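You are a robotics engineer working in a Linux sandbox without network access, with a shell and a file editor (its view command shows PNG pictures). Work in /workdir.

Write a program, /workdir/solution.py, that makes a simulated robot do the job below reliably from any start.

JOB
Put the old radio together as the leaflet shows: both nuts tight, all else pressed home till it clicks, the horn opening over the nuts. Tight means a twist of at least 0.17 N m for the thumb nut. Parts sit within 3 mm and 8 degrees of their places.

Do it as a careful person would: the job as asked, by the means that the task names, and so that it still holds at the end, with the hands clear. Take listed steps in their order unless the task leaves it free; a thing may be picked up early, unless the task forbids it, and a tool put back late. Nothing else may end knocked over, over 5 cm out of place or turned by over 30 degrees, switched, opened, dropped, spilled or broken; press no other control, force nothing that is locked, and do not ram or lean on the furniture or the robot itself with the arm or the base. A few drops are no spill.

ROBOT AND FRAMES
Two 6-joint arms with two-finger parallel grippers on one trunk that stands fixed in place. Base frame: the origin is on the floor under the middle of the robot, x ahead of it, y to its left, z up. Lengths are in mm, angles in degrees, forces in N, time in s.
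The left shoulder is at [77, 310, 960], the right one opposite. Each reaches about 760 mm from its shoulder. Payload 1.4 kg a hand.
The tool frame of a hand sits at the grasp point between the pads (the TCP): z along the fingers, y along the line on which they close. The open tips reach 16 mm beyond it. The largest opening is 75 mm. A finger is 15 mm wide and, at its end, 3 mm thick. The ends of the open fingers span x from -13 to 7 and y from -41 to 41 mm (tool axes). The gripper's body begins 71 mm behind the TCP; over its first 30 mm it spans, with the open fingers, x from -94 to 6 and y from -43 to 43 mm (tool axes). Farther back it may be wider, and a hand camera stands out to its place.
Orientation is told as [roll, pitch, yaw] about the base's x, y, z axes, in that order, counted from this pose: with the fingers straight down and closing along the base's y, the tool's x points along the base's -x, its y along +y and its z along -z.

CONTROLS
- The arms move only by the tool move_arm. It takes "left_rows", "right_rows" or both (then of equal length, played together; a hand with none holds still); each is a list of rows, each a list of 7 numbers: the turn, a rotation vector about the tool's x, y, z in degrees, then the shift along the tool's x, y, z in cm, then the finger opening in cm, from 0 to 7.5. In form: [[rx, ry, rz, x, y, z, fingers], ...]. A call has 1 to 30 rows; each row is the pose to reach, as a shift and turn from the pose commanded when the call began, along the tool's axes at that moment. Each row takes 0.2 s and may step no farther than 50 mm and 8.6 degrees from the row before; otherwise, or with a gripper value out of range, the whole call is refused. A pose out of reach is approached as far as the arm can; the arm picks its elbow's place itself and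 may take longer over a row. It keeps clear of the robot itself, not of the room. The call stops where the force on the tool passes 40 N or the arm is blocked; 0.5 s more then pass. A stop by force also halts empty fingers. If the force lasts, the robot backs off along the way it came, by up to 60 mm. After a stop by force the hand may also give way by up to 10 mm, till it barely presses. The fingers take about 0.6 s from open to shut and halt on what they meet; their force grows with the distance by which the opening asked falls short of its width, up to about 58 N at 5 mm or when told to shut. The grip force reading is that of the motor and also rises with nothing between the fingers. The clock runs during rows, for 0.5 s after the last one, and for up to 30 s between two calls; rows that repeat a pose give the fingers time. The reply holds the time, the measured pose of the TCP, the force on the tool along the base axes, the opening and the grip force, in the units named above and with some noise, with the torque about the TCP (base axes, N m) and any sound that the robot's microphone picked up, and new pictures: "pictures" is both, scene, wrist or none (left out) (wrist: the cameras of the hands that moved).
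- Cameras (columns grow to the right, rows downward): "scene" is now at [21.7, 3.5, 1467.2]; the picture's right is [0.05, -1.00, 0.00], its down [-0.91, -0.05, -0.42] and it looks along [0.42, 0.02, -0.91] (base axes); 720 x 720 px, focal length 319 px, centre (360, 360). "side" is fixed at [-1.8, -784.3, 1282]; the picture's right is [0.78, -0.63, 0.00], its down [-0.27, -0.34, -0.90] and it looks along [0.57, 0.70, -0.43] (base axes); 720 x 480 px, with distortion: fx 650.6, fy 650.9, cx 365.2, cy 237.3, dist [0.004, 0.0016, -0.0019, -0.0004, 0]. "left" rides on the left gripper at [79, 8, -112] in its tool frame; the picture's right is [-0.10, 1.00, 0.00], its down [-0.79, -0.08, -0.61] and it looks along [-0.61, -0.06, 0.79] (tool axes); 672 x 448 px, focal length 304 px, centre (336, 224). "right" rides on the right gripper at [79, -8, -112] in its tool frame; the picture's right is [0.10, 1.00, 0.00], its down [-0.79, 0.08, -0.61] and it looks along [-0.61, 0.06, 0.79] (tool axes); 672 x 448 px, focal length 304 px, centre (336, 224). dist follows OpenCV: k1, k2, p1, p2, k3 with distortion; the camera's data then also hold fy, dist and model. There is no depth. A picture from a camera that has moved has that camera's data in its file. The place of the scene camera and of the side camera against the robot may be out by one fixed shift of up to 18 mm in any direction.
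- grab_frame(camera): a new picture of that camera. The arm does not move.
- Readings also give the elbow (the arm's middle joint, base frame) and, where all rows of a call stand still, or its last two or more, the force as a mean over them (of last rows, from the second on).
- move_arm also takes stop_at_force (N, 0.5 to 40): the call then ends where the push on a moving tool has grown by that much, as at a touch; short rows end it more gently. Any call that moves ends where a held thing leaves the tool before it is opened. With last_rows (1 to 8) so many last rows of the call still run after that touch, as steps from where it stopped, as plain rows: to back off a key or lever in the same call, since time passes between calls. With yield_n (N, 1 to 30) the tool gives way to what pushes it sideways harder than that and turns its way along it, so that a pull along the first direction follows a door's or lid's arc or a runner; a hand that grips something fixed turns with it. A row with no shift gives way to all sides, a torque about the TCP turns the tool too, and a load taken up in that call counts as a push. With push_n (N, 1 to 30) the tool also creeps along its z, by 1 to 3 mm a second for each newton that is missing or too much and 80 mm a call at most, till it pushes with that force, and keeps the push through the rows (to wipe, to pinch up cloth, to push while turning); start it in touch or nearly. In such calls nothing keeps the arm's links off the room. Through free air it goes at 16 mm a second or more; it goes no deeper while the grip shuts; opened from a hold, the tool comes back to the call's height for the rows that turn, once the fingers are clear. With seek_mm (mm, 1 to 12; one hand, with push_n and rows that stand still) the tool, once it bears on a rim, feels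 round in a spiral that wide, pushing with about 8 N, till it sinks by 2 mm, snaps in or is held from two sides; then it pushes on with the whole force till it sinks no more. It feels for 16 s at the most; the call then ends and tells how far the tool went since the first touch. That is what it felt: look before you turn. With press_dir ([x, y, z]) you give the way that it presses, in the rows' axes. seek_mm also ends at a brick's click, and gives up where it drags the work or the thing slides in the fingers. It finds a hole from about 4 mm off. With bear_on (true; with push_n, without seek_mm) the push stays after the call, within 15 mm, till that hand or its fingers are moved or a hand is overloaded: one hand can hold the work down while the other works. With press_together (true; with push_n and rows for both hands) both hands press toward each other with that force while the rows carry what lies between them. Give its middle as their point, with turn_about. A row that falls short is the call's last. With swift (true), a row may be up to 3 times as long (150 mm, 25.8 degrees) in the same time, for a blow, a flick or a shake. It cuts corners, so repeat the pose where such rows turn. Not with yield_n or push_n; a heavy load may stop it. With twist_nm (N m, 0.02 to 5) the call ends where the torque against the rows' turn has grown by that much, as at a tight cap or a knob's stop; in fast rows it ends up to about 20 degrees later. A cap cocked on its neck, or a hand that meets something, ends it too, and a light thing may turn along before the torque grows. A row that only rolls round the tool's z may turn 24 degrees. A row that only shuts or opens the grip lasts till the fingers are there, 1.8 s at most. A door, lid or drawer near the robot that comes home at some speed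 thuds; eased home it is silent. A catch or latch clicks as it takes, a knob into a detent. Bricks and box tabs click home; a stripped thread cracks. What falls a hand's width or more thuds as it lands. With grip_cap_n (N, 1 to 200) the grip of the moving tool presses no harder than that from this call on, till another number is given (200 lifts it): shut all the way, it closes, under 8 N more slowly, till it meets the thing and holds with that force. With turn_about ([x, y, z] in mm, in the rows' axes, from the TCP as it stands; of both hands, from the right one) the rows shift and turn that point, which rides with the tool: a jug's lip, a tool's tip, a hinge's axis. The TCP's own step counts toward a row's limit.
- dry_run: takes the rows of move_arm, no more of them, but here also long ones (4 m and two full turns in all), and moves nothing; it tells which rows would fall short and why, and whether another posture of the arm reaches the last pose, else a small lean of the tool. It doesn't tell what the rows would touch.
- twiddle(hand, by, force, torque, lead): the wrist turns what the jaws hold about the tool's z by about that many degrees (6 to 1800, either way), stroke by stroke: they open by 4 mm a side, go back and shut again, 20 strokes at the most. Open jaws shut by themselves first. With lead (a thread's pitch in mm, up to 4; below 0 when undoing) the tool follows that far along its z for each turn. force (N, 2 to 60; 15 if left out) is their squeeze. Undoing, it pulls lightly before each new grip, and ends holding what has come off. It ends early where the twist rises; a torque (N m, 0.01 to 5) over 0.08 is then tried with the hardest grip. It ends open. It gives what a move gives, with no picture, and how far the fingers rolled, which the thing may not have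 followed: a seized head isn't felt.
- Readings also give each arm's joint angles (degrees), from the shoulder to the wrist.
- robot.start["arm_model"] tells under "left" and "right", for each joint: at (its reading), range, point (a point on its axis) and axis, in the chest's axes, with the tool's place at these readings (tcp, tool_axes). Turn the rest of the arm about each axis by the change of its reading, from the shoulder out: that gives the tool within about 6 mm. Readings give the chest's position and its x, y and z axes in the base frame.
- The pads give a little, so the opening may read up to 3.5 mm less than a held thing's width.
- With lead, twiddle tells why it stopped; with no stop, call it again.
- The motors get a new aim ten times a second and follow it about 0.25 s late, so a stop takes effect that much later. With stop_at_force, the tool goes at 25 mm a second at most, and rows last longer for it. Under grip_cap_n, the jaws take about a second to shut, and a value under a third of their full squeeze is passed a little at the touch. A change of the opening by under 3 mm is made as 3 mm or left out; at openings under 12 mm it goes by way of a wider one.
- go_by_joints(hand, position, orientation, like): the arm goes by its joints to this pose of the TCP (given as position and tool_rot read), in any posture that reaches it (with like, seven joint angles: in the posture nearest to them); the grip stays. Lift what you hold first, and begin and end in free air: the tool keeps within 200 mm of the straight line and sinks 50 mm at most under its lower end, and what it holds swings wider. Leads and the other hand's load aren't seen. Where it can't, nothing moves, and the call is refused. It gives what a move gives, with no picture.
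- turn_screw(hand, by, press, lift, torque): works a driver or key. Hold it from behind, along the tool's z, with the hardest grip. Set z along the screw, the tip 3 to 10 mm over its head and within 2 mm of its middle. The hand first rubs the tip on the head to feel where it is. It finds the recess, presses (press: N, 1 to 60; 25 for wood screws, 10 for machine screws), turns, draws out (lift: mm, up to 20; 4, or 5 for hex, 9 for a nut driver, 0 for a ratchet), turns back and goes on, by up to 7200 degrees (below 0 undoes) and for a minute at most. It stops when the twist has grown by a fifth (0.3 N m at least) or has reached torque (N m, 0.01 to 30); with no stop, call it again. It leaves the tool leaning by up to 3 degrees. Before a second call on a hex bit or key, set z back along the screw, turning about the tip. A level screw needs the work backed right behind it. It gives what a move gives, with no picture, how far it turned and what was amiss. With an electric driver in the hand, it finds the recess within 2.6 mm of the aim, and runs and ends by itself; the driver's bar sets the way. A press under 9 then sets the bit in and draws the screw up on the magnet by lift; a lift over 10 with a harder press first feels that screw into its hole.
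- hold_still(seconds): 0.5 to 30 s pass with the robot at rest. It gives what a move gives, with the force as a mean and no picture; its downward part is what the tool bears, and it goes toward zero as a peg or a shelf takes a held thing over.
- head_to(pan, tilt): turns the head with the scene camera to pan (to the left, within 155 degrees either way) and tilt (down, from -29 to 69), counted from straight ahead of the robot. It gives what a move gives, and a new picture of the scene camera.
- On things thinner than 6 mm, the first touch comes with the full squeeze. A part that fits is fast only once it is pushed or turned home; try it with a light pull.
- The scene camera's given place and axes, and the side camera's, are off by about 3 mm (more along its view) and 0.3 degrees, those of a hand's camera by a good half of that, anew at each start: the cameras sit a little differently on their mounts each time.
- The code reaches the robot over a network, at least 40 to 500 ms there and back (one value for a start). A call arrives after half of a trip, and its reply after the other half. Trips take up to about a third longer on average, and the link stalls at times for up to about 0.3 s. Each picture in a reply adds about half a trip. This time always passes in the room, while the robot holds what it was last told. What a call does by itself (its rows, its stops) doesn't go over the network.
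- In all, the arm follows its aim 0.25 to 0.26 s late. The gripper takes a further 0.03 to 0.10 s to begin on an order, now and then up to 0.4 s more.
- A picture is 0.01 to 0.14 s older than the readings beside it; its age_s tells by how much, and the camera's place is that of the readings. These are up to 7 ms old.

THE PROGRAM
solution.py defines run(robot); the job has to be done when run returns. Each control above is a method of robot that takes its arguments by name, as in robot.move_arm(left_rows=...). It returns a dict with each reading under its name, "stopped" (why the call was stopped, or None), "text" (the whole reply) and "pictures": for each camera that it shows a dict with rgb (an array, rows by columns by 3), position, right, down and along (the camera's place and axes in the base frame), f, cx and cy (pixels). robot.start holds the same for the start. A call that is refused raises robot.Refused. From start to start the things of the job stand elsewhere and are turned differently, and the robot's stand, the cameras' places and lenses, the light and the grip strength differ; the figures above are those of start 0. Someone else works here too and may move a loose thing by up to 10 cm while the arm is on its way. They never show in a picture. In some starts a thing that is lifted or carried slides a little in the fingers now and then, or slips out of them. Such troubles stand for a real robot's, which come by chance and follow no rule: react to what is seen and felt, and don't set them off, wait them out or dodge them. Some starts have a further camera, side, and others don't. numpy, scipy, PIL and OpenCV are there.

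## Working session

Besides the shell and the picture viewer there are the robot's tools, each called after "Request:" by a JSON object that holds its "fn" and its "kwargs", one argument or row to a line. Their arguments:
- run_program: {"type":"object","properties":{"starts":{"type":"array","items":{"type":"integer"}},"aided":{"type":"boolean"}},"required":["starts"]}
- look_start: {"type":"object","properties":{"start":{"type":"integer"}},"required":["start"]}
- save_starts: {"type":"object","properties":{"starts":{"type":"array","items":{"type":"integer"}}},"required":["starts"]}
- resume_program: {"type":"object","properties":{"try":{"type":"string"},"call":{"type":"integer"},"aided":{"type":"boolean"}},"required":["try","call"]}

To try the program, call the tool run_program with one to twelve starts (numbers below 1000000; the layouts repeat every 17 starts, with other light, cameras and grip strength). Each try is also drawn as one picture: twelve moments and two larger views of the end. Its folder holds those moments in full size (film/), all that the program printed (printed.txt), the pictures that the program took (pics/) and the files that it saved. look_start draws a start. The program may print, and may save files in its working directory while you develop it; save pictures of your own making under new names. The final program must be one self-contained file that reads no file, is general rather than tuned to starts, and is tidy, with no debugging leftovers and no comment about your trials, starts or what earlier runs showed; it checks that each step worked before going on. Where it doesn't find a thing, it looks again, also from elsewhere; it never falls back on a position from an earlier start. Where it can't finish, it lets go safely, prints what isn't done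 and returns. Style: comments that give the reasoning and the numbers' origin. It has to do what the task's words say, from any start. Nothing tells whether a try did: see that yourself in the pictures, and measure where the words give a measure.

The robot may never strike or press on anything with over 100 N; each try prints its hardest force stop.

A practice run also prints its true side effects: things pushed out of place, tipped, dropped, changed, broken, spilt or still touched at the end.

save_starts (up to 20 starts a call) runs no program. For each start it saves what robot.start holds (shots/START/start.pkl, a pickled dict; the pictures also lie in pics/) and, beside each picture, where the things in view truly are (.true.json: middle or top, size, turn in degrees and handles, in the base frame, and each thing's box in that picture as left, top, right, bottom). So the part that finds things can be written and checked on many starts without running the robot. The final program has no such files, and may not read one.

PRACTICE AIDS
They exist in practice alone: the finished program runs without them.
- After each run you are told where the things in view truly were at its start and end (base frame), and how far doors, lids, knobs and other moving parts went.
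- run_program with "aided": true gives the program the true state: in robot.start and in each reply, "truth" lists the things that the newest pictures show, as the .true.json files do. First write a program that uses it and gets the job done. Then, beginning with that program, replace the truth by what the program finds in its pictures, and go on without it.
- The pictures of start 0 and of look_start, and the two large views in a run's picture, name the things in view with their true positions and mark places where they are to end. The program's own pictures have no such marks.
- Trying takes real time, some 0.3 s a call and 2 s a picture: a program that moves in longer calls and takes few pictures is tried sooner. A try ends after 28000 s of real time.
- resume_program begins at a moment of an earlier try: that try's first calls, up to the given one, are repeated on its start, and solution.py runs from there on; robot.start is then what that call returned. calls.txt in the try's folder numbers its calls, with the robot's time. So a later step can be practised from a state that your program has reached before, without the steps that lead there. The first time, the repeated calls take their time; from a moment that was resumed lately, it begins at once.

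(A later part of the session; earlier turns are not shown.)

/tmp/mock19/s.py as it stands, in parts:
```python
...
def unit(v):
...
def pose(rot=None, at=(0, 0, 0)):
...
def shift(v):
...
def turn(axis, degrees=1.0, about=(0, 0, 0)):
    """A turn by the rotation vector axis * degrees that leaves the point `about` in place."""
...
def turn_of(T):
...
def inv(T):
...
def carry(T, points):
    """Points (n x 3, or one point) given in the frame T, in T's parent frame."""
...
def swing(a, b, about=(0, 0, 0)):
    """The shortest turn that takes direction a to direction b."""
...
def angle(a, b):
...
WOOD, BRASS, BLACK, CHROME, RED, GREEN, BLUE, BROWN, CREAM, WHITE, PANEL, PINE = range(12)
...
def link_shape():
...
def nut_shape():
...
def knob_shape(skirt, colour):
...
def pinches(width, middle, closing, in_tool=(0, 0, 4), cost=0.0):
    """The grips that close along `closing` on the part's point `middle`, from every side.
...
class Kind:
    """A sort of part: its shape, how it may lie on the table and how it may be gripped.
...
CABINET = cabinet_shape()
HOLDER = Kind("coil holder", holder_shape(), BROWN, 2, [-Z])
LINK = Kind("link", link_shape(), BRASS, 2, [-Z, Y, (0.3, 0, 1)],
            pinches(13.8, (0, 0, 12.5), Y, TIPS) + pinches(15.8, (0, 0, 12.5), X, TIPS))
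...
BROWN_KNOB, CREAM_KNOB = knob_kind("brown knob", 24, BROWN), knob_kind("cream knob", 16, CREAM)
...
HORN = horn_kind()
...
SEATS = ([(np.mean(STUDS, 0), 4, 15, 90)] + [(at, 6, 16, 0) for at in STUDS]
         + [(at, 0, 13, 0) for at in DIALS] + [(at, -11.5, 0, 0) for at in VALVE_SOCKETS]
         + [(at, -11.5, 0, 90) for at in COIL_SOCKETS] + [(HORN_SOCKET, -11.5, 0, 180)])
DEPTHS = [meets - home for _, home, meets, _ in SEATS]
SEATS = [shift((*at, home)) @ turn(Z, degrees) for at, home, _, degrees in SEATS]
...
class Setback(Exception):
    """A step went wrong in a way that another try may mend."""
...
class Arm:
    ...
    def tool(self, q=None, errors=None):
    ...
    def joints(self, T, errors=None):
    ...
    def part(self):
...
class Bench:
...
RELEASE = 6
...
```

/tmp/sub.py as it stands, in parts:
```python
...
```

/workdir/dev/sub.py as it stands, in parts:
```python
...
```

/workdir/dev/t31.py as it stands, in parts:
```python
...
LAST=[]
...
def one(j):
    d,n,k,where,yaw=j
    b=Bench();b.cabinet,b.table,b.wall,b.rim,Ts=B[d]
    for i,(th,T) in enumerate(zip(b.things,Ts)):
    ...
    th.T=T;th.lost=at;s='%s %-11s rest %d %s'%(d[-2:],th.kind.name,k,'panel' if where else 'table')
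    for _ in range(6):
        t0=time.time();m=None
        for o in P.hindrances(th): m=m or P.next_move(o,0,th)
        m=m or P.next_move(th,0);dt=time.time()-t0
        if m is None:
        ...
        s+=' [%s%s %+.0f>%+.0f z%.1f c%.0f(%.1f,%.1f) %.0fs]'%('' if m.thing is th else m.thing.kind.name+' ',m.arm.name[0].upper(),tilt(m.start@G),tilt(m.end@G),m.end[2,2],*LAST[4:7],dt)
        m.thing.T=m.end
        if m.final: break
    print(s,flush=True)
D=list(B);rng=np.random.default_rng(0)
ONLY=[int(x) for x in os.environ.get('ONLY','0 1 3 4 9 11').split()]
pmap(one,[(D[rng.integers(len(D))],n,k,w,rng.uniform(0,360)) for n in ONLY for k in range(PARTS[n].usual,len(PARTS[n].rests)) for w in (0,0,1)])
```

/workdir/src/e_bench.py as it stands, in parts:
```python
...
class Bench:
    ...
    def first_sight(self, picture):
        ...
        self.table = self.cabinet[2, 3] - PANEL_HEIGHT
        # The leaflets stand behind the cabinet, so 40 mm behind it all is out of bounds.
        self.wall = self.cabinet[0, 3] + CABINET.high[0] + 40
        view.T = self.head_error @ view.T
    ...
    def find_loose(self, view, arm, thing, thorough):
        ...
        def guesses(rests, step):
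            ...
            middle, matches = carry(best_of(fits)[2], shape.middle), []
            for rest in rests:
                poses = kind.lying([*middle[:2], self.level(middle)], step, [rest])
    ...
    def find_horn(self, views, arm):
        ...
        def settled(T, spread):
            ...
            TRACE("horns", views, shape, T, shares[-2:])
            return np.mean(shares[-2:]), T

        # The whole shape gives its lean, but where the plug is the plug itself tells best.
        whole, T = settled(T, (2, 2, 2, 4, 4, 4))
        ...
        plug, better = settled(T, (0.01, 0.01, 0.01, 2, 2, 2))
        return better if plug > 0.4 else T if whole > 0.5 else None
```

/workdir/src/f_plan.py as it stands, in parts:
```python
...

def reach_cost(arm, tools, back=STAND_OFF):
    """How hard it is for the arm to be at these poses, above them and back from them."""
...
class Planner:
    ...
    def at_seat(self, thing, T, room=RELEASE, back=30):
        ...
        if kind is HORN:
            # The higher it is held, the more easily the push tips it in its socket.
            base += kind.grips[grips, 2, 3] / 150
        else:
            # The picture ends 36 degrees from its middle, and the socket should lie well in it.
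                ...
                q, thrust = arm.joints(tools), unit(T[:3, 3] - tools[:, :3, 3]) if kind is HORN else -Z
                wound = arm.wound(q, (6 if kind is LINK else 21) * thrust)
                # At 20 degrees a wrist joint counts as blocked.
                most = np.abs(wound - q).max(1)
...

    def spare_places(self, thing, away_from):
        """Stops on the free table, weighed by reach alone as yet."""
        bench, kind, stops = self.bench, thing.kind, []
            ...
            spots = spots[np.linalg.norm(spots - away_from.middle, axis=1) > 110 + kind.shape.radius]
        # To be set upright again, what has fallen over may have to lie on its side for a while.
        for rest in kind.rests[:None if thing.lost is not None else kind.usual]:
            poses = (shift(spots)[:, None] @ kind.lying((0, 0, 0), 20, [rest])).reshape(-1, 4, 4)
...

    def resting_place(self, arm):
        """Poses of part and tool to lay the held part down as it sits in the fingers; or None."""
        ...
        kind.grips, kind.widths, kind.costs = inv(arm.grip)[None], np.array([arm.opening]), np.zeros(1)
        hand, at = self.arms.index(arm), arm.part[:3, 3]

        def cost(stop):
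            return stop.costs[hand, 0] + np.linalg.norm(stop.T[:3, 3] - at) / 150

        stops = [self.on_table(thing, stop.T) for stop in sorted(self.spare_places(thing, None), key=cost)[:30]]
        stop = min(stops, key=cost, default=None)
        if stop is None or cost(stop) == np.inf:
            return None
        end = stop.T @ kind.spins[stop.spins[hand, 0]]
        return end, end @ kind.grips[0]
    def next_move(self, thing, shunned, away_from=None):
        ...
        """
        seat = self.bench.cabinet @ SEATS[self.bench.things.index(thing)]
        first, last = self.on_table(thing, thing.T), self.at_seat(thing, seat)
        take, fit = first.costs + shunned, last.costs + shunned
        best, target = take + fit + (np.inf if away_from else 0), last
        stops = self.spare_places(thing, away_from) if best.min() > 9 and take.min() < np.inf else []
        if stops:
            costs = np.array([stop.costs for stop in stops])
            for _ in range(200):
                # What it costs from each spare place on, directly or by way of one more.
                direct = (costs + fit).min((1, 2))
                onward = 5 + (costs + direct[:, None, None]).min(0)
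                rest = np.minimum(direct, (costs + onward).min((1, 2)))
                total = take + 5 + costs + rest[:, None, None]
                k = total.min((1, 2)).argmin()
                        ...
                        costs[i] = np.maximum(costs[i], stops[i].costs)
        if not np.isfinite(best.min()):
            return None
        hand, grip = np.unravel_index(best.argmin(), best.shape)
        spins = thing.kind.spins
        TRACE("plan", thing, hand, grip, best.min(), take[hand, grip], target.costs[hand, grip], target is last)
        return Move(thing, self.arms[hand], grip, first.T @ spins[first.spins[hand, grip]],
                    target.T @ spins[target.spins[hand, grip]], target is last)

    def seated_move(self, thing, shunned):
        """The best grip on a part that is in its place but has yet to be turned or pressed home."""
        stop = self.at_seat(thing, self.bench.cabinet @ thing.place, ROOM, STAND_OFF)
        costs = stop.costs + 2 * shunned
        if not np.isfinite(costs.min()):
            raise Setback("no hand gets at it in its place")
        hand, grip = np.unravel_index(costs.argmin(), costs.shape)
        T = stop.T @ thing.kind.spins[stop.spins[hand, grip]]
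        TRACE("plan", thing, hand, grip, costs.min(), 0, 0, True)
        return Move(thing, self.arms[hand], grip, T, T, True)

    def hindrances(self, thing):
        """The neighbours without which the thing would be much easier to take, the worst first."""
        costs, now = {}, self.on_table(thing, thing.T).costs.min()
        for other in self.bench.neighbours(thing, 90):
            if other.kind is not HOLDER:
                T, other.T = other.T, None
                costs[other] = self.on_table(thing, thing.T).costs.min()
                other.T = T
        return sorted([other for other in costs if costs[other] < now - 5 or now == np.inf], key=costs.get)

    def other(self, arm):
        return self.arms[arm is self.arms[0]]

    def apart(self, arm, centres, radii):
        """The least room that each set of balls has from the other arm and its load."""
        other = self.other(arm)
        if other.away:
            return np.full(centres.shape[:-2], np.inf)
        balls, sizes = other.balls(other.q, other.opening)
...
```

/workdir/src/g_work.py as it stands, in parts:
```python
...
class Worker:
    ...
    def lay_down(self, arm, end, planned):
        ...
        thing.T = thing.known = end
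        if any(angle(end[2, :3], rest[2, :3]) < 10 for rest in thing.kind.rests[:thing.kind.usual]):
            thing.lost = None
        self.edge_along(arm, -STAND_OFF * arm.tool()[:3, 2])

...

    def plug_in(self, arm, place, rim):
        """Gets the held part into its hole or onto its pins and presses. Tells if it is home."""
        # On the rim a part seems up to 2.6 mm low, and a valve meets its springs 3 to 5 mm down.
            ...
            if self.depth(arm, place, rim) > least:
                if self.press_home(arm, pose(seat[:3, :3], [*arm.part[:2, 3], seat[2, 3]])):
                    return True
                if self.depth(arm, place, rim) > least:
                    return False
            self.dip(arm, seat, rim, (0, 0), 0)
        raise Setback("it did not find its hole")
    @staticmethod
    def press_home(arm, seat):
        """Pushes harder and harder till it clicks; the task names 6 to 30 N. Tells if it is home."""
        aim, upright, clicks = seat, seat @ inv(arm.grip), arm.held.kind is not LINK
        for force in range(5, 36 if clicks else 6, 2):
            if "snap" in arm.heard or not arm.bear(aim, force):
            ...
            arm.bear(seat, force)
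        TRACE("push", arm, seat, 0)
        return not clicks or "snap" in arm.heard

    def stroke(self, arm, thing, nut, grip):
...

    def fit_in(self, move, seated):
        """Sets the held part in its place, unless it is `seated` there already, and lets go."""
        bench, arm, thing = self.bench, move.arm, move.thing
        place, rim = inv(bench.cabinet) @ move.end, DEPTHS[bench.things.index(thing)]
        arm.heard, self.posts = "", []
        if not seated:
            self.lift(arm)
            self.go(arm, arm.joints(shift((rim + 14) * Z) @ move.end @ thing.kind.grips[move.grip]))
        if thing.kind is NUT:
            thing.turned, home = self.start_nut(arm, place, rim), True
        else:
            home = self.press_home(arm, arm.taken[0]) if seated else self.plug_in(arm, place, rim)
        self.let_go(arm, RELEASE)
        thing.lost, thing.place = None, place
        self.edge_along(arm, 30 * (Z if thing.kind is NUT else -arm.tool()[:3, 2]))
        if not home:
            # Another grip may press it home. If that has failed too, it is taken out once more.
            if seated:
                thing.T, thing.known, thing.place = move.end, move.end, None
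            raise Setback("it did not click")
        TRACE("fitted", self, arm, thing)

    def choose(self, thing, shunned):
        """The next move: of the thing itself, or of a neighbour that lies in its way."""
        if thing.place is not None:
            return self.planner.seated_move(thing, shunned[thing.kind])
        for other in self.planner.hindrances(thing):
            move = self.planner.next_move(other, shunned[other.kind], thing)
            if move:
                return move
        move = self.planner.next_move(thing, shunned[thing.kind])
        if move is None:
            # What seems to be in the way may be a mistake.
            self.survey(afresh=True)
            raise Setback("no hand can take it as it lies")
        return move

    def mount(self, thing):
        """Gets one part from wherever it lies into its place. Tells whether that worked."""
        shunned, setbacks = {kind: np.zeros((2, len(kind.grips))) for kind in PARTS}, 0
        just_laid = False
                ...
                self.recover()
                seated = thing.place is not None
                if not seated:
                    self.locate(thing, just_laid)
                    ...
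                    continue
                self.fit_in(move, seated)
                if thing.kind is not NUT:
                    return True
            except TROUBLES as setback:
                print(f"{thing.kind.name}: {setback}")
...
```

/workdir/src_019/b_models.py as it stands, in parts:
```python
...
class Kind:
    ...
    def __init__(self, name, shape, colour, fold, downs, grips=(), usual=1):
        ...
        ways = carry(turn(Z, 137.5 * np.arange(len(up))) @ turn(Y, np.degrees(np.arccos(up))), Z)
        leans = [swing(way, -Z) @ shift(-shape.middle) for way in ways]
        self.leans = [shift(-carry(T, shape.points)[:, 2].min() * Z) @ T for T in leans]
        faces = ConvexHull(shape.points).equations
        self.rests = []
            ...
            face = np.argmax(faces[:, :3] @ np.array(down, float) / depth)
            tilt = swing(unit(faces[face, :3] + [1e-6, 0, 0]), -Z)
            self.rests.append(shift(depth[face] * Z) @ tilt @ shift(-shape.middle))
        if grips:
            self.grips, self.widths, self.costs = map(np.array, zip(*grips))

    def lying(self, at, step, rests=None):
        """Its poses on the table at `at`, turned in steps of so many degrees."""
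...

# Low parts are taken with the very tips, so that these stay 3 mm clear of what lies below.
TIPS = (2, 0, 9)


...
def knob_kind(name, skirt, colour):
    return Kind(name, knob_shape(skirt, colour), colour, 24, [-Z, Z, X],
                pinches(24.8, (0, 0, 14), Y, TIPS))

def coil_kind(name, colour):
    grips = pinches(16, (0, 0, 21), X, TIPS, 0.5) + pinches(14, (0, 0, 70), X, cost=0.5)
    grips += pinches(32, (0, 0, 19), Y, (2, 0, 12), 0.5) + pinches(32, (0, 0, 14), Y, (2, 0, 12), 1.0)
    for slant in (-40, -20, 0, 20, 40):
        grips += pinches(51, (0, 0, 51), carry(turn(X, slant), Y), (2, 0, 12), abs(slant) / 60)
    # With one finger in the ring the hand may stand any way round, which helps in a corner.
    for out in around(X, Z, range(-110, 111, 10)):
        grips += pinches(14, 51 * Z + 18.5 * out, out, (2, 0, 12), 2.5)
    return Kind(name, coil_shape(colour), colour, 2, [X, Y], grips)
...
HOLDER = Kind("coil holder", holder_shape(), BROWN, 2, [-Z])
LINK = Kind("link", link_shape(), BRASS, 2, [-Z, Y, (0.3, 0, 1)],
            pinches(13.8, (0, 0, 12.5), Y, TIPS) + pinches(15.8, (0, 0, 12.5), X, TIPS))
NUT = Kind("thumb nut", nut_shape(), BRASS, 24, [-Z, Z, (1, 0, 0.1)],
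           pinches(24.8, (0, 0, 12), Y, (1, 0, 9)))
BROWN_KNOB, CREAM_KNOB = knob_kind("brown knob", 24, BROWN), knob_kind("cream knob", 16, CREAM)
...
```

View /workdir/v/m.png

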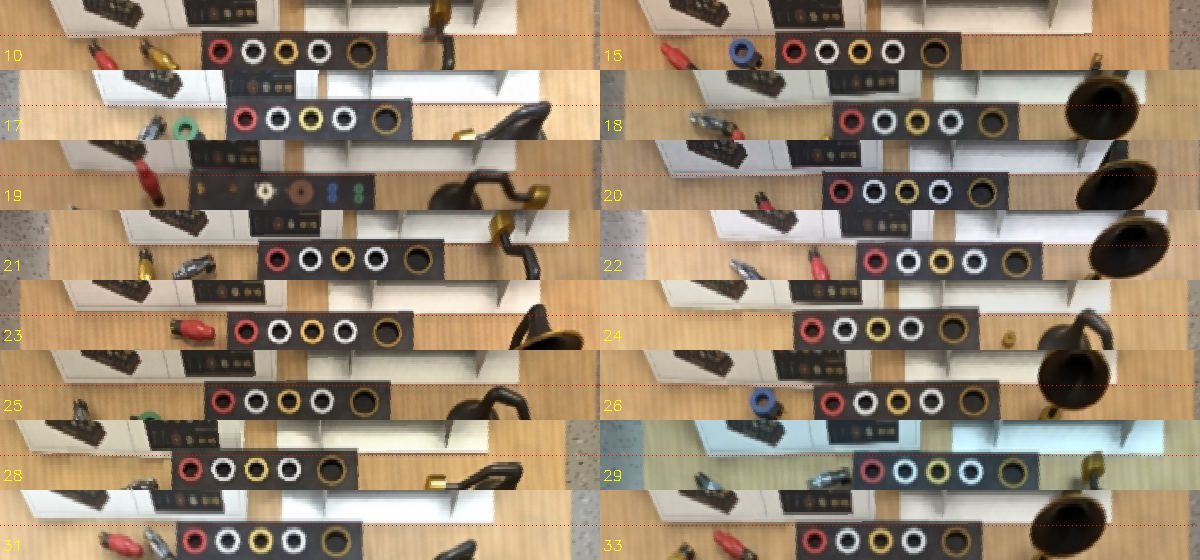

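```bash
cd /workdir && rm -rf src_021 && cp -r src src_021 && cat > /tmp/e.py <<'E'
exec(open('/workdir/dev/sub.py').read())
sub(B,'''        leans = [swing(way, -Z) @ shift(-shape.middle) for way in ways]
        self.leans = [shift(-carry(T, shape.points)[:, 2].min() * Z) @ T for T in leans]
''','''        self.leans = [self.posed(swing(way, -Z)) for way in ways]
''')
sub(B,'''            tilt = swing(unit(faces[face, :3] + [1e-6, 0, 0]), -Z)
            self.rests.append(shift(depth[face] * Z) @ tilt @ shift(-shape.middle))
''','''            self.rests.append(self.posed(swing(unit(faces[face, :3] + [1e-6, 0, 0]), -Z)))
''')
sub(B,'''    def lying(self, at, step, rests=None):''','''    def posed(self, turned):
        """Its pose when it is turned so and touches a table at the origin."""
        T = turned @ shift(-self.shape.middle)
        return shift(-carry(T, self.shape.points)[:, 2].min() * Z) @ T

    def lying(self, at, step, rests=None):''')
sub(B,'''# Low parts are taken with the very tips, so that these stay 3 mm clear of what lies below.
TIPS = (2, 0, 9)
''','''# Low parts are taken with the fingertips, so that these stay 3 mm clear of what lies below.
# Grips that cost 6 are for a part that has fallen on its side or its head.
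TIPS, VERY_TIPS = (2, 0, 9), (2, 0, 12)
''')
sub(B,'''    return Kind(name, knob_shape(skirt, colour), colour, 24, [-Z, Z, X],
                pinches(24.8, (0, 0, 14), Y, TIPS))''','''    grips = pinches(24.8, (0, 0, 14), Y, TIPS) + pinches(2 * skirt, (0, 0, 1.4), Y, TIPS, 6.0)
    return Kind(name, knob_shape(skirt, colour), colour, 24, [-Z, Z, X], grips)''')
s=open(B).read().replace("Y, (2, 0, 12),","Y, VERY_TIPS,").replace("Y), (2, 0, 12),","Y), VERY_TIPS,").replace("out, (2, 0, 12),","out, VERY_TIPS,");open(B,'w').write(s)
sub(B,'''LINK = Kind("link", link_shape(), BRASS, 2, [-Z, Y, (0.3, 0, 1)],
            pinches(13.8, (0, 0, 12.5), Y, TIPS) + pinches(15.8, (0, 0, 12.5), X, TIPS))
NUT = Kind("thumb nut", nut_shape(), BRASS, 24, [-Z, Z, (1, 0, 0.1)],''','''LINK = Kind("link", link_shape(), BRASS, 2, [-Z, Y, Z],
            pinches(13.8, (0, 0, 12.5), Y, TIPS) + pinches(15.8, (0, 0, 12.5), X, TIPS)
            + pinches(15.8, (0, 0, 12), X, VERY_TIPS, 6.0) + pinches(17.8, (0, 0, 1), Y, TIPS, 6.0))
NUT = Kind("thumb nut", nut_shape(), BRASS, 24, [-Z, Z, (1, 0, 0.1), (1, 0, -1)],''')

sub(E,'''        # The leaflets stand behind the cabinet, so 40 mm behind it all is out of bounds.
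        self.wall = self.cabinet[0, 3] + CABINET.high[0] + 40''','''        # The leaflets stand 30 to 50 mm behind the cabinet; from there on all is out of bounds.
        self.wall = self.cabinet[0, 3] + CABINET.high[0] + 30''')
sub(E,'''            return np.mean(shares[-2:]), T

''','''            return shares[-2:], T

''')
sub(E,'''better if plug > 0.4 else T if whole > 0.5 else None''','''better if min(plug) > 0.35 else T if np.mean(whole) > 0.5 else None''')

sub(F,'''def reach_cost(''','''def too_high(kind):
    """The grips that cannot press the horn home: pushed at from so high up, it tips."""
    return (kind.grips[:, 2, 3] > 60) & (kind is HORN)


def reach_cost(''')
sub(F,'''            # The higher it is held, the more easily the push tips it in its socket.
            base += kind.grips[grips, 2, 3] / 150
''','''            base += 3 * too_high(kind)[grips]
''')
sub(F,'''                wound = arm.wound(q, (6 if kind is LINK else 21) * thrust)
''','''                gently = too_high(kind)[grips[some], None] | (kind is LINK)
                wound = arm.wound(q, np.where(gently, 6, 21) * thrust)
''')
sub(F,'''    def spare_places(self, thing, away_from):
        """Stops on the free table, weighed by reach alone as yet."""''','''    def spare_places(self, thing, away_from=None, rests=None):
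        """Stops on the free table, weighed by reach alone as yet."""''')
sub(F,'''        for rest in kind.rests[:None if thing.lost is not None else kind.usual]:''','''        for rest in rests or kind.rests[:None if thing.lost is not None else kind.usual]:''')
sub(F,'''    def resting_place(self, arm):''','''    def cheapest(self, thing, stops, cost):
        """The best of these stops once the likeliest are weighed in full; or None."""
        stops = [self.on_table(thing, stop.T) for stop in sorted(stops, key=cost)[:30]]
        return min([stop for stop in stops if cost(stop) < np.inf], key=cost, default=None)

    def best_move(self, thing, costs, first, last, final):
        """The move from one stop to another by the hand and grip that cost least; or None."""
        if costs.min() == np.inf:
            return None
        hand, grip = np.unravel_index(costs.argmin(), costs.shape)
        start, end = [stop.T @ thing.kind.spins[stop.spins[hand, grip]] for stop in (first, last)]
        TRACE("plan", thing, hand, grip, costs.min(), first.costs[hand, grip], last.costs[hand, grip], final)
        return Move(thing, self.arms[hand], grip, start, end, final)

    def resting_place(self, arm):''')
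sub(F,'''        def cost(stop):
            return stop.costs[hand, 0] + np.linalg.norm(stop.T[:3, 3] - at) / 150

        stops = [self.on_table(thing, stop.T) for stop in sorted(self.spare_places(thing, None), key=cost)[:30]]
        stop = min(stops, key=cost, default=None)
        if stop is None or cost(stop) == np.inf:
            return None
''','''        stop = self.cheapest(thing, self.spare_places(thing),
                             lambda stop: stop.costs[hand, 0] + np.linalg.norm(stop.T[:3, 3] - at) / 150)
        if stop is None:
            return None
''')
sub(F,'''        hand, at = self.arms.index(arm), arm.part[:3, 3]

''','''        hand, at = self.arms.index(arm), arm.part[:3, 3]
''')
sub(F,'''        if not np.isfinite(best.min()):
            return None
        hand, grip = np.unravel_index(best.argmin(), best.shape)
        spins = thing.kind.spins
        TRACE("plan", thing, hand, grip, best.min(), take[hand, grip], target.costs[hand, grip], target is last)
        return Move(thing, self.arms[hand], grip, first.T @ spins[first.spins[hand, grip]],
                    target.T @ spins[target.spins[hand, grip]], target is last)
''','''        return self.best_move(thing, best, first, target, target is last)

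    def righting_move(self, thing, shunned):
        """Sets a low part that has fallen over down as nearly upright as a hand can; or None.

        Near the table a hand turns it by some 80 degrees at the most. It topples on from there.
        """
        kind, first, now = thing.kind, self.on_table(thing, thing.T), angle(thing.T[:3, 2], Z)
        tipped = [kind.posed(turn(X, tilt)) for tilt in np.arange(max(now - 90, 0), now - 35, 10)]
        if not tipped or kind.rests[0][2, 2] < 0.99:
            return None

        def costs(stop):
            return first.costs + shunned + stop.costs + angle(stop.T[:3, 2], Z) / 3

        last = self.cheapest(thing, self.spare_places(thing, rests=tipped), lambda stop: costs(stop).min())
        return last and self.best_move(thing, costs(last), first, last, False)
''')
sub(F,'''        costs = stop.costs + 2 * shunned
        if not np.isfinite(costs.min()):
            raise Setback("no hand gets at it in its place")
        hand, grip = np.unravel_index(costs.argmin(), costs.shape)
        T = stop.T @ thing.kind.spins[stop.spins[hand, grip]]
        TRACE("plan", thing, hand, grip, costs.min(), 0, 0, True)
        return Move(thing, self.arms[hand], grip, T, T, True)
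''','''        return self.best_move(thing, stop.costs + 2 * shunned + 10 * too_high(thing.kind), stop, stop, True)
''')
sub(F,'''        return sorted([other for other in costs if costs[other] < now - 5 or now == np.inf], key=costs.get)
''','''        helpful = sorted([other for other in costs if costs[other] < now - 5], key=costs.get)
        # It may take more than one to free it.
        return helpful or (list(costs)[:3] if now == np.inf else [])
''')

sub(G,'''        if any(angle(end[2, :3], rest[2, :3]) < 10 for rest in thing.kind.rests[:thing.kind.usual]):
            thing.lost = None
''','''        usual = any(angle(end[2, :3], rest[2, :3]) < 5 for rest in thing.kind.rests[:thing.kind.usual])
        thing.lost = None if usual else end[:3, 3]
''')
sub(G,'''    def plug_in(self, arm, place, rim):
        """Gets the held part into its hole or onto its pins and presses. Tells if it is home."""''','''    def plug_in(self, arm, place, rim, gently):
        """Gets the held part into its hole or onto its pins and presses it down."""''')
sub(G,'''                if self.press_home(arm, pose(seat[:3, :3], [*arm.part[:2, 3], seat[2, 3]])):
                    return True
                if self.depth(arm, place, rim) > least:
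                    return False
''','''                self.press_home(arm, pose(seat[:3, :3], [*arm.part[:2, 3], seat[2, 3]]), gently)
                if gently or "snap" in arm.heard or self.depth(arm, place, rim) > least:
                    return
''')
sub(G,'''    def press_home(arm, seat):
        """Pushes harder and harder till it clicks; the task names 6 to 30 N. Tells if it is home."""
        aim, upright, clicks = seat, seat @ inv(arm.grip), arm.held.kind is not LINK
        for force in range(5, 36 if clicks else 6, 2):''','''    def press_home(arm, seat, gently):
        """Pushes with 5 N, or harder and harder till it clicks; the task names up to 30 N."""
        aim, upright = seat, seat @ inv(arm.grip)
        for force in range(5, 6 if gently else 36, 2):''')
sub(G,'''        TRACE("push", arm, seat, 0)
        return not clicks or "snap" in arm.heard
''','''        TRACE("push", arm, seat, 0)
''')
old=open(G).read();a=old.index("    def fit_in(self");b=old.index("    def choose(self")
new='''    def fit_in(self, move, seated):
        """Sets the held part in its place, unless it is `seated` there already, and lets go.

        Tells whether it is home, or has yet to be turned or pressed in another grip.
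        """
        bench, arm, thing, kind = self.bench, move.arm, move.thing, move.thing.kind
        place, rim = inv(bench.cabinet) @ move.end, DEPTHS[bench.things.index(thing)]
        gently = kind in (LINK, NUT) or too_high(kind)[move.grip] and not seated
        arm.heard, self.posts = "", []
        if seated:
            self.press_home(arm, arm.taken[0], gently)
        else:
            self.lift(arm)
            self.go(arm, arm.joints(shift((rim + 14) * Z) @ move.end @ kind.grips[move.grip]))
            if kind is NUT:
                thing.turned = self.start_nut(arm, place, rim)
            else:
                self.plug_in(arm, place, rim, gently)
        home = kind is LINK or kind is not NUT and "snap" in arm.heard
        # Round the horn there is room, and a finger that brushed it now would tip it.
        room, back = (ROOM, STAND_OFF) if kind is HORN else (RELEASE, 30)
        self.let_go(arm, room)
        thing.lost, thing.place = None, place
        self.edge_along(arm, back * (Z if kind is NUT else -arm.tool()[:3, 2]))
        TRACE("fitted", self, arm, thing)
        if home or gently:
            return home
        # Another grip may press it home. If that has failed too, it is taken out once more.
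        if seated:
            thing.T, thing.known, thing.place = move.end, move.end, None
        raise Setback("it did not click")

    def stands_true(self, thing):
        """Whether a part that was left loose in its socket still stands within 5 degrees."""
        place, seat = thing.place, self.bench.cabinet @ thing.place
        thing.T, thing.known, thing.place = seat, seat, None
        if self.inspect(thing) and np.linalg.norm(turn_of(inv(seat) @ thing.T)) < 5:
            thing.T, thing.known, thing.place = None, None, place
        TRACE("stands", inv(seat) @ (seat if thing.T is None else thing.T))
        return thing.place is not None

'''
open(G,'w').write(old[:a]+new+old[b:])
sub(G,'''        if thing.place is not None:
            return self.planner.seated_move(thing, shunned[thing.kind])
        for other in self.planner.hindrances(thing):
            move = self.planner.next_move(other, shunned[other.kind], thing)
            if move:
                return move
        move = self.planner.next_move(thing, shunned[thing.kind])
        if move is None:
''','''        planner, own = self.planner, shunned[thing.kind]
        if thing.place is not None:
            move = planner.seated_move(thing, own)
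        else:
            moves = (planner.next_move(other, shunned[other.kind], thing) for other in planner.hindrances(thing))
            move = next(filter(None, moves), None) or planner.next_move(thing, own) or planner.righting_move(thing, own)
        if move is None:
''')
sub(G,'''                seated = thing.place is not None
''','''                seated = thing.place is not None and (thing.kind is not HORN or self.stands_true(thing))
''')
sub(G,'''                self.fit_in(move, seated)
                if thing.kind is not NUT:
                    return True
''','''                if self.fit_in(move, seated):
                    return True
''')
E
python /tmp/e.py && sed -i 's/m=m or P.next_move(th,0);dt/m=m or P.next_move(th,0) or P.righting_move(th,0);dt/' dev/t31.py && python - <<'E'
s=open('/workdir/dev/t31.py').read()
s=s.replace("        m.thing.T=m.end\n","""        m.thing.T=m.end
        if not m.final and th.kind.rests[0][2,2]>.99 and m.thing is th:
            t=angle(m.end[:3,2],Z);s+='(%.0f)'%t
            lim={'link':[(55,0),(145,1),(181,2)],'thumb nut':[(28,0),(62,3),(115,2),(181,1)],'brown knob':[(65,0),(140,2),(181,1)],'cream knob':[(50,0),(135,2),(181,1)]}[th.kind.name]
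            r=th.kind.rests[[k for a,k in lim if t<a][0]]
            th.T=shift(np.r_[carry(m.end,th.kind.shape.middle)[:2],b.table])@turn(Z,rng.uniform(0,360))@r
""").replace("b.cabinet,b.table,b.wall,b.rim,Ts=B[d]","b.cabinet,b.table,b.wall,b.rim,Ts=B[d];b.wall-=10")
open('/workdir/dev/t31.py','w').write(s)
s=open('/workdir/dev/t9.py').read().replace("b.cabinet,b.table,b.wall,b.rim,Ts=B[d]","b.cabinet,b.table,b.wall,b.rim,Ts=B[d];b.wall-=10")
s=s.replace("            if m.final: break\n","""            if m.final and too_high(th.kind)[m.grip]:
                th.T=None;th.place=seat;m=P.seated_move(th,0);s+=' then %s g%d z%.0f %+.0f c%.1f'%(m.arm.name[0],m.grip,th.kind.grips[m.grip][2,3],tilt(m.end@th.kind.grips[m.grip]),LAST[4]) if m else ' then NONE';break
            if m.final: break
""")
open('/workdir/dev/t9.py','w').write(s)
E
python -c "
exec(open('/workdir/dev/lib.py').read())
for k in (LINK,NUT,BROWN_KNOB,CREAM_KNOB): print(k.name,len(k.grips),[round(float(angle(r[:3,2],Z))) for r in k.rests])"; time ONLY="0 1 3 4" python dev/t31.py
```

```text
link 84 [0, 97, 180]
thumb nut 36 [0, 180, 90, 38]
brown knob 52 [0, 180, 122]
cream knob 58 [0, 180, 102]
25 link        rest 1 table [R -7>+43 z0.7 c23(5.2,1.9) 2s](47) [R +20>+20 z1.0 c2(1.2,1.0) 0s]
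15 link        rest 1 panel NONE take inf
29 link        rest 1 table [thumb nut R -0>-0 z1.0 c12(1.2,1.2) 0s] [horn R +57>-50 z1.0 c29(3.9,1.5) 3s] [brown knob R -0>+0 z1.0 c11(0.9,0.9) 0s] [thumb nut R +0>-0 z1.0 c12(1.2,1.2) 0s] [green coil R +11>+11 z-0.0 c17(2.3,2.4) 1s] NONE take inf
10 link        rest 2 table [R +0>+40 z-0.8 c66(6.8,12.8) 2s](140) [brown knob R +10>+10 z1.0 c11(1.0,1.0) 0s] [horn R +48>-50 z1.0 c27(3.9,1.4) 4s] NONE take inf
24 link        rest 2 panel NONE take 8.2
23 link        rest 2 table [R +0>+40 z-0.8 c66(7.0,12.8) 1s](140) [horn R +40>+40 z1.0 c25(1.4,1.4) 3s] [R +3>+43 z0.5 c26(4.5,2.0) 2s](57) NONE take inf
23 thumb nut   rest 1 table NONE take inf
21 thumb nut   rest 1 panel NONE take inf
31 thumb nut   rest 1 table [brown knob L +20>+20 z1.0 c11(1.0,1.2) 0s] [cream knob R -0>-0 z1.0 c11(0.9,0.9) 0s] NONE take inf
29 thumb nut   rest 2 table [R +20>-32 z0.8 c14(1.9,1.1) 1s](38) [R -11>+30 z1.0 c8(3.5,4.5) 0s]
17 thumb nut   rest 2 panel [R +50>-2 z0.8 c18(6.1,1.1) 1s](38) [R -19>+20 z1.0 c8(3.7,3.8) 0s]
15 thumb nut   rest 3 table [R -18>+20 z1.0 c5(1.3,3.8) 0s]
19 thumb nut   rest 3 table [L +12>+50 z1.0 c10(2.1,7.7) 1s]
10 thumb nut   rest 3 panel [R +48>+10 z1.0 c8(4.5,3.9) 0s]
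29 thumb nut   rest 2 table [green coil R +11>+11 z-0.0 c17(2.3,2.4) 1s] [R -0>-0 z0.0 c22(1.4,1.1) 1s](90) [R +0>+0 z0.0 c22(1.2,1.2) 1s](90) [R +20>-32 z0.8 c14(1.3,1.1) 1s](38) [R +38>+0 z1.0 c6(2.0,3.9) 0s]
15 brown knob  rest 1 table [R +50>-40 z0.0 c45(8.1,6.8) 3s](90) [R +52>-38 z0.8 c27(8.7,7.3) 3s](32) [R +30>+30 z1.0 c4(1.3,2.4) 0s]
19 brown knob  rest 1 table [L +50>-40 z0.0 c45(7.9,6.8) 3s](90) [L -22>+48 z0.6 c20(1.2,1.5) 3s](52) [L +40>+40 z1.0 c4(1.8,2.4) 0s]
28 brown knob  rest 2 table [R +52>-38 z0.8 c27(8.5,7.3) 3s](32) [R +40>+40 z1.0 c5(1.8,2.7) 0s]
24 brown knob  rest 1 panel [R +50>-40 z0.0 c45(8.4,6.9) 3s](90) [R -18>+48 z0.5 c37(8.6,7.7) 3s](62) [R +40>+40 z1.0 c4(1.8,2.5) 0s]
29 brown knob  rest 2 panel [R -32>+48 z0.7 c19(3.1,1.6) 2s](42) [R +30>+30 z1.0 c3(1.3,1.6) 0s]
33 brown knob  rest 2 table [R +52>-38 z0.8 c27(9.0,7.3) 4s](32) [R +40>+40 z1.0 c4(2.1,2.3) 0s]
24 cream knob  rest 1 table [R +50>-40 z0.0 c46(8.0,8.3) 3s](90) [R +42>-38 z0.9 c10(2.0,0.9) 4s](22) [R +30>+30 z1.0 c3(1.3,1.9) 0s]
26 cream knob  rest 1 table [horn R -50>-50 z1.0 c26(1.3,1.4) 3s] [R -40>+50 z0.0 c45(6.9,8.4) 3s](90) [R +42>-38 z0.9 c10(2.0,0.9) 3s](22) [R -0>-0 z1.0 c16(0.9,1.4) 1s](0) [L -20>-20 z1.0 c5(1.0,3.7) 0s]
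26 cream knob  rest 1 panel [R +50>-40 z0.0 c46(8.2,8.3) 3s](90) NONE take 2.9
21 cream knob  rest 2 table [R +8>+48 z0.5 c37(8.2,8.3) 2s](62) NONE take 1.4
23 cream knob  rest 2 panel [R +42>-38 z0.9 c11(3.2,0.9) 3s](22) [R +20>+20 z1.0 c3(1.3,1.5) 0s]
22 cream knob  rest 2 table [horn R +40>+40 z1.0 c28(1.4,1.4) 1s] [R +8>+48 z0.5 c23(1.1,1.8) 3s](62) [R -32>+48 z0.9 c12(3.3,1.9) 2s](22) [R +30>+30 z1.0 c3(1.3,1.6) 0s]
real	0m58.439s
user	1m44.222s
sys	0m1.972s
```

```bash
cd /workdir && cat > /tmp/e.py <<'E'
exec(open('/workdir/dev/sub.py').read())
sub(B,'''            + pinches(15.8, (0, 0, 12), X, VERY_TIPS, 6.0) + pinches(17.8, (0, 0, 1), Y, TIPS, 6.0))''','''            + pinches(15.8, (0, 0, 12), X, VERY_TIPS, 6.0) + pinches(17.8, (0, 0, 1), Y, TIPS, 6.0)
            + pinches(17.6, (0, 0, 8.8), Z, VERY_TIPS, 6.0))''')
sub(B,'''           pinches(24.8, (0, 0, 12), Y, (1, 0, 9)))''','''           pinches(24.8, (0, 0, 12), Y, (1, 0, 9)) + pinches(24.8, (0, 0, 8.5), Y, VERY_TIPS, 6.0))''')
s=open(F).read()
a=s.index("    def righting_move(");b=s.index("    def seated_move(");s=s[:a]+s[b:]
a=s.index("    def cheapest(");b=s.index("    def best_move(");s=s[:a]+s[b:]
a=s.index("    def hindrances(");b=s.index("    def other(");s=s[:a]+'''    def hindrances(self, thing):
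        """The neighbours without which the thing would be much easier to take, the worst first."""
        def cost_without(others):
            poses = [(other.T, other.known) for other in others]
            for other in others:
                other.T = other.known = None
            cost = self.on_table(thing, thing.T).costs.min()
            for other, (T, known) in zip(others, poses):
                other.T, other.known = T, known
            return cost

        others = [other for other in self.bench.neighbours(thing, 90) if other.kind is not HOLDER]
        now, costs = cost_without([]), {other: cost_without([other]) for other in others}
        helpful = sorted([other for other in others if costs[other] < now - 5], key=costs.get)
        # It may take more than one to free it.
        return helpful or (others if now == np.inf and cost_without(others) < now else [])

'''+s[b:]
open(F,'w').write(s)
sub(F,'''        stop = self.cheapest(thing, self.spare_places(thing),
                             lambda stop: stop.costs[hand, 0] + np.linalg.norm(stop.T[:3, 3] - at) / 150)
        if stop is None:
            return None
''','''
        def cost(stop):
            return stop.costs[hand, 0] + np.linalg.norm(stop.T[:3, 3] - at) / 150

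        stops = sorted(self.spare_places(thing, kind.rests[:kind.usual if thing.lost is None else None]), key=cost)
        stop = min([self.on_table(thing, stop.T) for stop in stops[:30]], key=cost, default=None)
        if stop is None or cost(stop) == np.inf:
            return None
''')
sub(F,'''    def spare_places(self, thing, away_from=None, rests=None):''','''    def spare_places(self, thing, rests, away_from=None):''')
sub(F,'''        # To be set upright again, what has fallen over may have to lie on its side for a while.
        for rest in rests or kind.rests[:None if thing.lost is not None else kind.usual]:''','''        for rest in rests:''')
sub(F,'''        seat = self.bench.cabinet @ SEATS[self.bench.things.index(thing)]
''','''        kind, seat = thing.kind, self.bench.cabinet @ SEATS[self.bench.things.index(thing)]
''')
sub(F,'''        stops = self.spare_places(thing, away_from) if best.min() > 9 and take.min() < np.inf else []
        if stops:
            costs = np.array([stop.costs for stop in stops])
            for _ in range(200):
                # What it costs from each spare place on, directly or by way of one more.
                direct = (costs + fit).min((1, 2))
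                onward = 5 + (costs + direct[:, None, None]).min(0)
                rest = np.minimum(direct, (costs + onward).min((1, 2)))
''','''        stops, tipped = [], []
        if 9 < best.min() and take.min() < np.inf:
            # What has fallen over may have to lie on its side once more before it is right again.
            tilt = angle(thing.T[:3, 2], Z) * (kind.rests[0][2, 2] > 0.99)
            fallen = thing.lost is not None or tilt > 25
            stops = self.spare_places(thing, kind.rests[:None if fallen else kind.usual], away_from)
            # Near the table a hand turns a low part by some 80 degrees at the most. So it may be
            # set down askew, as nearly upright as can be, to topple on from there.
            tipped = self.spare_places(thing, [kind.posed(turn(X, left)) for left in tilt - np.arange(40, 91, 10)
                                               if left > 0], away_from)
        if stops or tipped:
            hopes = np.r_[[np.nan] * len(stops), [15 + angle(stop.T[:3, 2], Z) / 3 for stop in tipped]]
            stops, firm = stops + tipped, np.isnan(hopes)
            costs = np.array([stop.costs for stop in stops])
            for _ in range(200):
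                # What it costs from each spare place on, directly or by way of one more.
                direct = np.where(firm, (costs + fit).min((1, 2)), hopes)
                onward = 5 + (costs + direct[:, None, None]).min(0)
                rest = np.where(firm, np.minimum(direct, (costs + onward).min((1, 2))), hopes)
''')
sub(G,''' or planner.next_move(thing, own) or planner.righting_move(thing, own)''',''' or planner.next_move(thing, own)''')
s=open('/workdir/dev/t31.py').read().replace(" or P.righting_move(th,0)","").replace("for w in (0,0,1)","for w in (0,0,0,1)").replace("range(6)","range(8)");open('/workdir/dev/t31.py','w').write(s)
E
python /tmp/e.py && time ONLY="0 1 3 4" python dev/t31.py
```

```text
25 link        rest 1 table [R -7>+43 z0.7 c44(5.2,2.1) 1s](47) [R +30>+30 z1.0 c3(2.1,1.0) 0s]
29 link        rest 1 table [R +7>+7 z-0.1 c67(9.2,9.2) 1s](97) [R +3>+43 z0.5 c46(4.4,2.0) 1s](57) NONE take inf
10 link        rest 1 panel NONE take inf
15 link        rest 1 table [R -7>+43 z0.7 c43(4.8,2.1) 2s](47) [R +30>+30 z1.0 c3(2.3,1.0) 0s]
24 link        rest 2 table [R +30>+30 z-1.0 c107(7.1,7.0) 1s](180) [R +0>+40 z-0.8 c87(6.8,13.0) 1s](140) [R -7>+43 z0.7 c43(4.6,1.9) 2s](47) [R +20>+20 z1.0 c2(1.2,1.3) 0s]
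23 link        rest 2 table [R +0>+40 z-0.8 c87(7.0,12.8) 2s](140) [horn R +40>+40 z1.0 c25(1.4,1.4) 2s] [R +3>+43 z0.5 c46(4.5,2.0) 2s](57) [R +21>+21 z-0.1 c71(10.9,10.8) 2s](97) [R -7>+43 z0.7 c43(5.1,1.9) 2s](47) [R +20>+20 z1.0 c2(1.3,1.0) 0s]
23 link        rest 2 table [R +30>+30 z-1.0 c108(7.0,7.6) 3s](180) [R +20>+20 z-1.0 c110(9.2,7.0) 3s](180) [R +0>+40 z-0.8 c88(7.6,12.8) 2s](140) [horn R +40>+40 z1.0 c25(1.4,1.4) 2s] [R +3>+43 z0.5 c46(4.5,2.0) 2s](57) NONE take inf
31 link        rest 2 panel [R +30>+30 z-1.0 c109(8.3,7.0) 1s](180) [R +20>+20 z-1.0 c107(6.8,6.8) 1s](180) [R +20>+20 z-1.0 c107(6.8,6.8) 1s](180) [R +0>+40 z-0.8 c87(6.8,12.8) 1s](140) [horn R -18>+80 z1.0 c29(3.2,2.7) 3s] [R -7>+43 z0.7 c44(5.5,1.9) 2s](47) [R +40>+40 z1.0 c3(2.1,1.4) 0s]
21 thumb nut   rest 1 table [R +50>-40 z0.0 c45(12.2,10.6) 4s](90) [R +10>+10 z0.0 c23(1.2,1.3) 2s](90) [R +30>-22 z0.8 c15(1.7,1.6) 2s](38) [R +48>+10 z1.0 c8(2.6,5.5) 0s]
29 thumb nut   rest 1 table [R +50>-40 z0.0 c44(12.9,10.6) 3s](90) [R +30>+30 z0.0 c24(2.5,1.8) 2s](90) [R +20>-32 z0.8 c14(1.3,1.1) 2s](38) [R +38>+0 z1.0 c6(2.0,3.9) 0s]
17 thumb nut   rest 1 panel [R +50>-40 z0.0 c46(14.7,10.6) 3s](90) [R +20>-32 z0.8 c15(1.9,1.1) 2s](38) [R +2>+40 z1.0 c9(1.4,7.5) 0s]
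29 thumb nut   rest 1 table [R +50>-40 z0.0 c44(12.7,10.6) 3s](90) [R +30>+30 z0.0 c24(2.5,1.8) 2s](90) [R +20>-32 z0.8 c14(1.3,1.1) 2s](38) [R +38>+0 z1.0 c6(2.0,3.9) 0s]
15 thumb nut   rest 2 table [R +30>-22 z0.8 c14(1.7,1.7) 3s](38) [R -18>+20 z1.0 c6(1.8,3.8) 0s]
19 thumb nut   rest 2 table [L +20>+20 z0.0 c27(1.7,1.4) 3s](90) [L +20>-32 z0.8 c18(2.4,1.1) 3s](38) [L -18>+20 z1.0 c10(2.2,8.2) 1s]
10 thumb nut   rest 2 table [silver valve R +5>+5 z0.1 c15(3.1,3.0) 1s] [R +20>-32 z0.8 c15(1.8,1.6) 4s](38) [R -18>+20 z1.0 c5(1.6,3.3) 0s]
19 thumb nut   rest 3 table [R +12>+50 z1.0 c10(1.5,8.3) 1s]
24 thumb nut   rest 3 table [L +12>+50 z1.0 c7(2.1,4.7) 0s]
28 thumb nut   rest 3 table [L +2>+40 z1.0 c6(1.5,4.6) 0s]
33 thumb nut   rest 3 panel [L +2>+40 z1.0 c8(3.2,4.6) 0s]
15 thumb nut   rest 2 panel [L -30>+22 z0.8 c16(2.4,1.3) 2s](38) [L +12>+50 z1.0 c6(1.4,4.7) 0s]
29 brown knob  rest 1 table [R +50>-40 z0.0 c65(7.9,6.7) 2s](90) [R -26>+48 z0.6 c44(4.0,1.5) 2s](52) [R +30>+30 z1.0 c3(1.3,1.6) 0s]
26 brown knob  rest 1 table [R -40>+50 z0.0 c65(6.9,7.8) 2s](90) [R -13>-2 z-0.5 c60(9.5,6.8) 4s](122) [R -35>+48 z0.7 c41(5.1,1.7) 2s](42) [R +20>+20 z1.0 c3(1.0,1.8) 0s]
24 brown knob  rest 1 table [R -40>+50 z0.0 c65(6.9,8.4) 2s](90) [R +2>+2 z-0.5 c58(7.8,6.7) 2s](122) [R +52>-38 z0.8 c47(8.6,7.9) 4s](32) [R +40>+40 z1.0 c4(1.8,2.5) 0s]
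21 brown knob  rest 2 table [R -22>+48 z0.6 c41(1.5,1.5) 2s](52) [R +30>+30 z1.0 c3(1.3,1.8) 0s]
26 brown knob  rest 1 panel [L +50>-40 z0.0 c66(8.2,7.3) 3s](90) [L +8>+8 z-0.5 c57(6.8,6.9) 3s](122) [L +52>-38 z0.8 c47(8.6,7.7) 2s](32) [L +20>+20 z1.0 c3(1.0,1.6) 0s]
23 brown knob  rest 2 table [R +45>-38 z0.7 c51(9.2,6.9) 2s](42) [R +40>+40 z1.0 c5(2.6,2.2) 0s]
22 brown knob  rest 2 table [R -2>-2 z-0.5 c58(6.8,7.3) 4s](122) [R -22>+48 z0.6 c41(1.8,1.8) 2s](52) [R +30>+30 z1.0 c3(1.3,1.6) 0s]
20 brown knob  rest 2 panel [L +52>-38 z0.8 c49(9.6,7.3) 3s](32) [L +20>+20 z1.0 c3(1.0,1.6) 0s]
24 cream knob  rest 1 table [R +50>-40 z0.0 c67(8.0,8.3) 2s](90) [R +42>-38 z0.9 c31(2.0,0.9) 3s](22) [R +30>+30 z1.0 c3(1.3,1.9) 0s]
26 cream knob  rest 1 table [horn R -50>-50 z1.0 c26(1.3,1.4) 4s] [R -40>+50 z0.0 c66(6.9,8.4) 2s](90) [R +42>-38 z0.9 c31(2.0,0.9) 3s](22) [R -0>-0 z1.0 c16(0.9,1.4) 1s](0) [L -20>-20 z1.0 c5(1.0,3.7) 1s]
20 cream knob  rest 1 table [R +50>-40 z0.0 c69(9.6,8.6) 2s](90) [horn R +40>+40 z1.0 c27(1.4,1.4) 3s] [R -12>+48 z0.7 c38(1.2,1.8) 3s](42) [R +30>+30 z1.0 c3(1.3,1.6) 0s]
31 cream knob  rest 1 panel [R +50>-40 z0.0 c67(8.3,8.8) 2s](90) [R -12>+48 z0.7 c39(2.3,1.8) 3s](42) [R +30>+30 z1.0 c3(1.3,1.8) 0s]
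15 cream knob  rest 2 table [horn R -12>+81 z1.0 c26(1.7,3.2) 3s] [R -22>+48 z0.9 c36(2.9,1.9) 2s](32) [R +30>+30 z1.0 c3(1.3,1.8) 0s]
10 cream knob  rest 2 table [L +18>+18 z-0.2 c41(1.8,1.5) 2s](102) [L +8>+8 z-0.2 c40(1.1,1.3) 2s](102) [L +42>-38 z0.9 c31(2.0,0.9) 2s](22) [L +30>+30 z1.0 c3(1.3,1.8) 0s]
20 cream knob  rest 2 table [horn R +40>+40 z1.0 c24(1.4,1.4) 3s] [R -12>+48 z0.7 c39(2.4,1.8) 3s](42) [R +30>+30 z1.0 c3(1.3,1.6) 0s]
18 cream knob  rest 2 panel [R +28>+28 z-0.2 c43(3.5,2.1) 5s](102) [R -12>+48 z0.7 c38(1.5,1.8) 3s](42) [R +30>+30 z1.0 c3(1.3,1.6) 0s]
real	1m41.129s
user	3m3.393s
sys	0m3.102s
```

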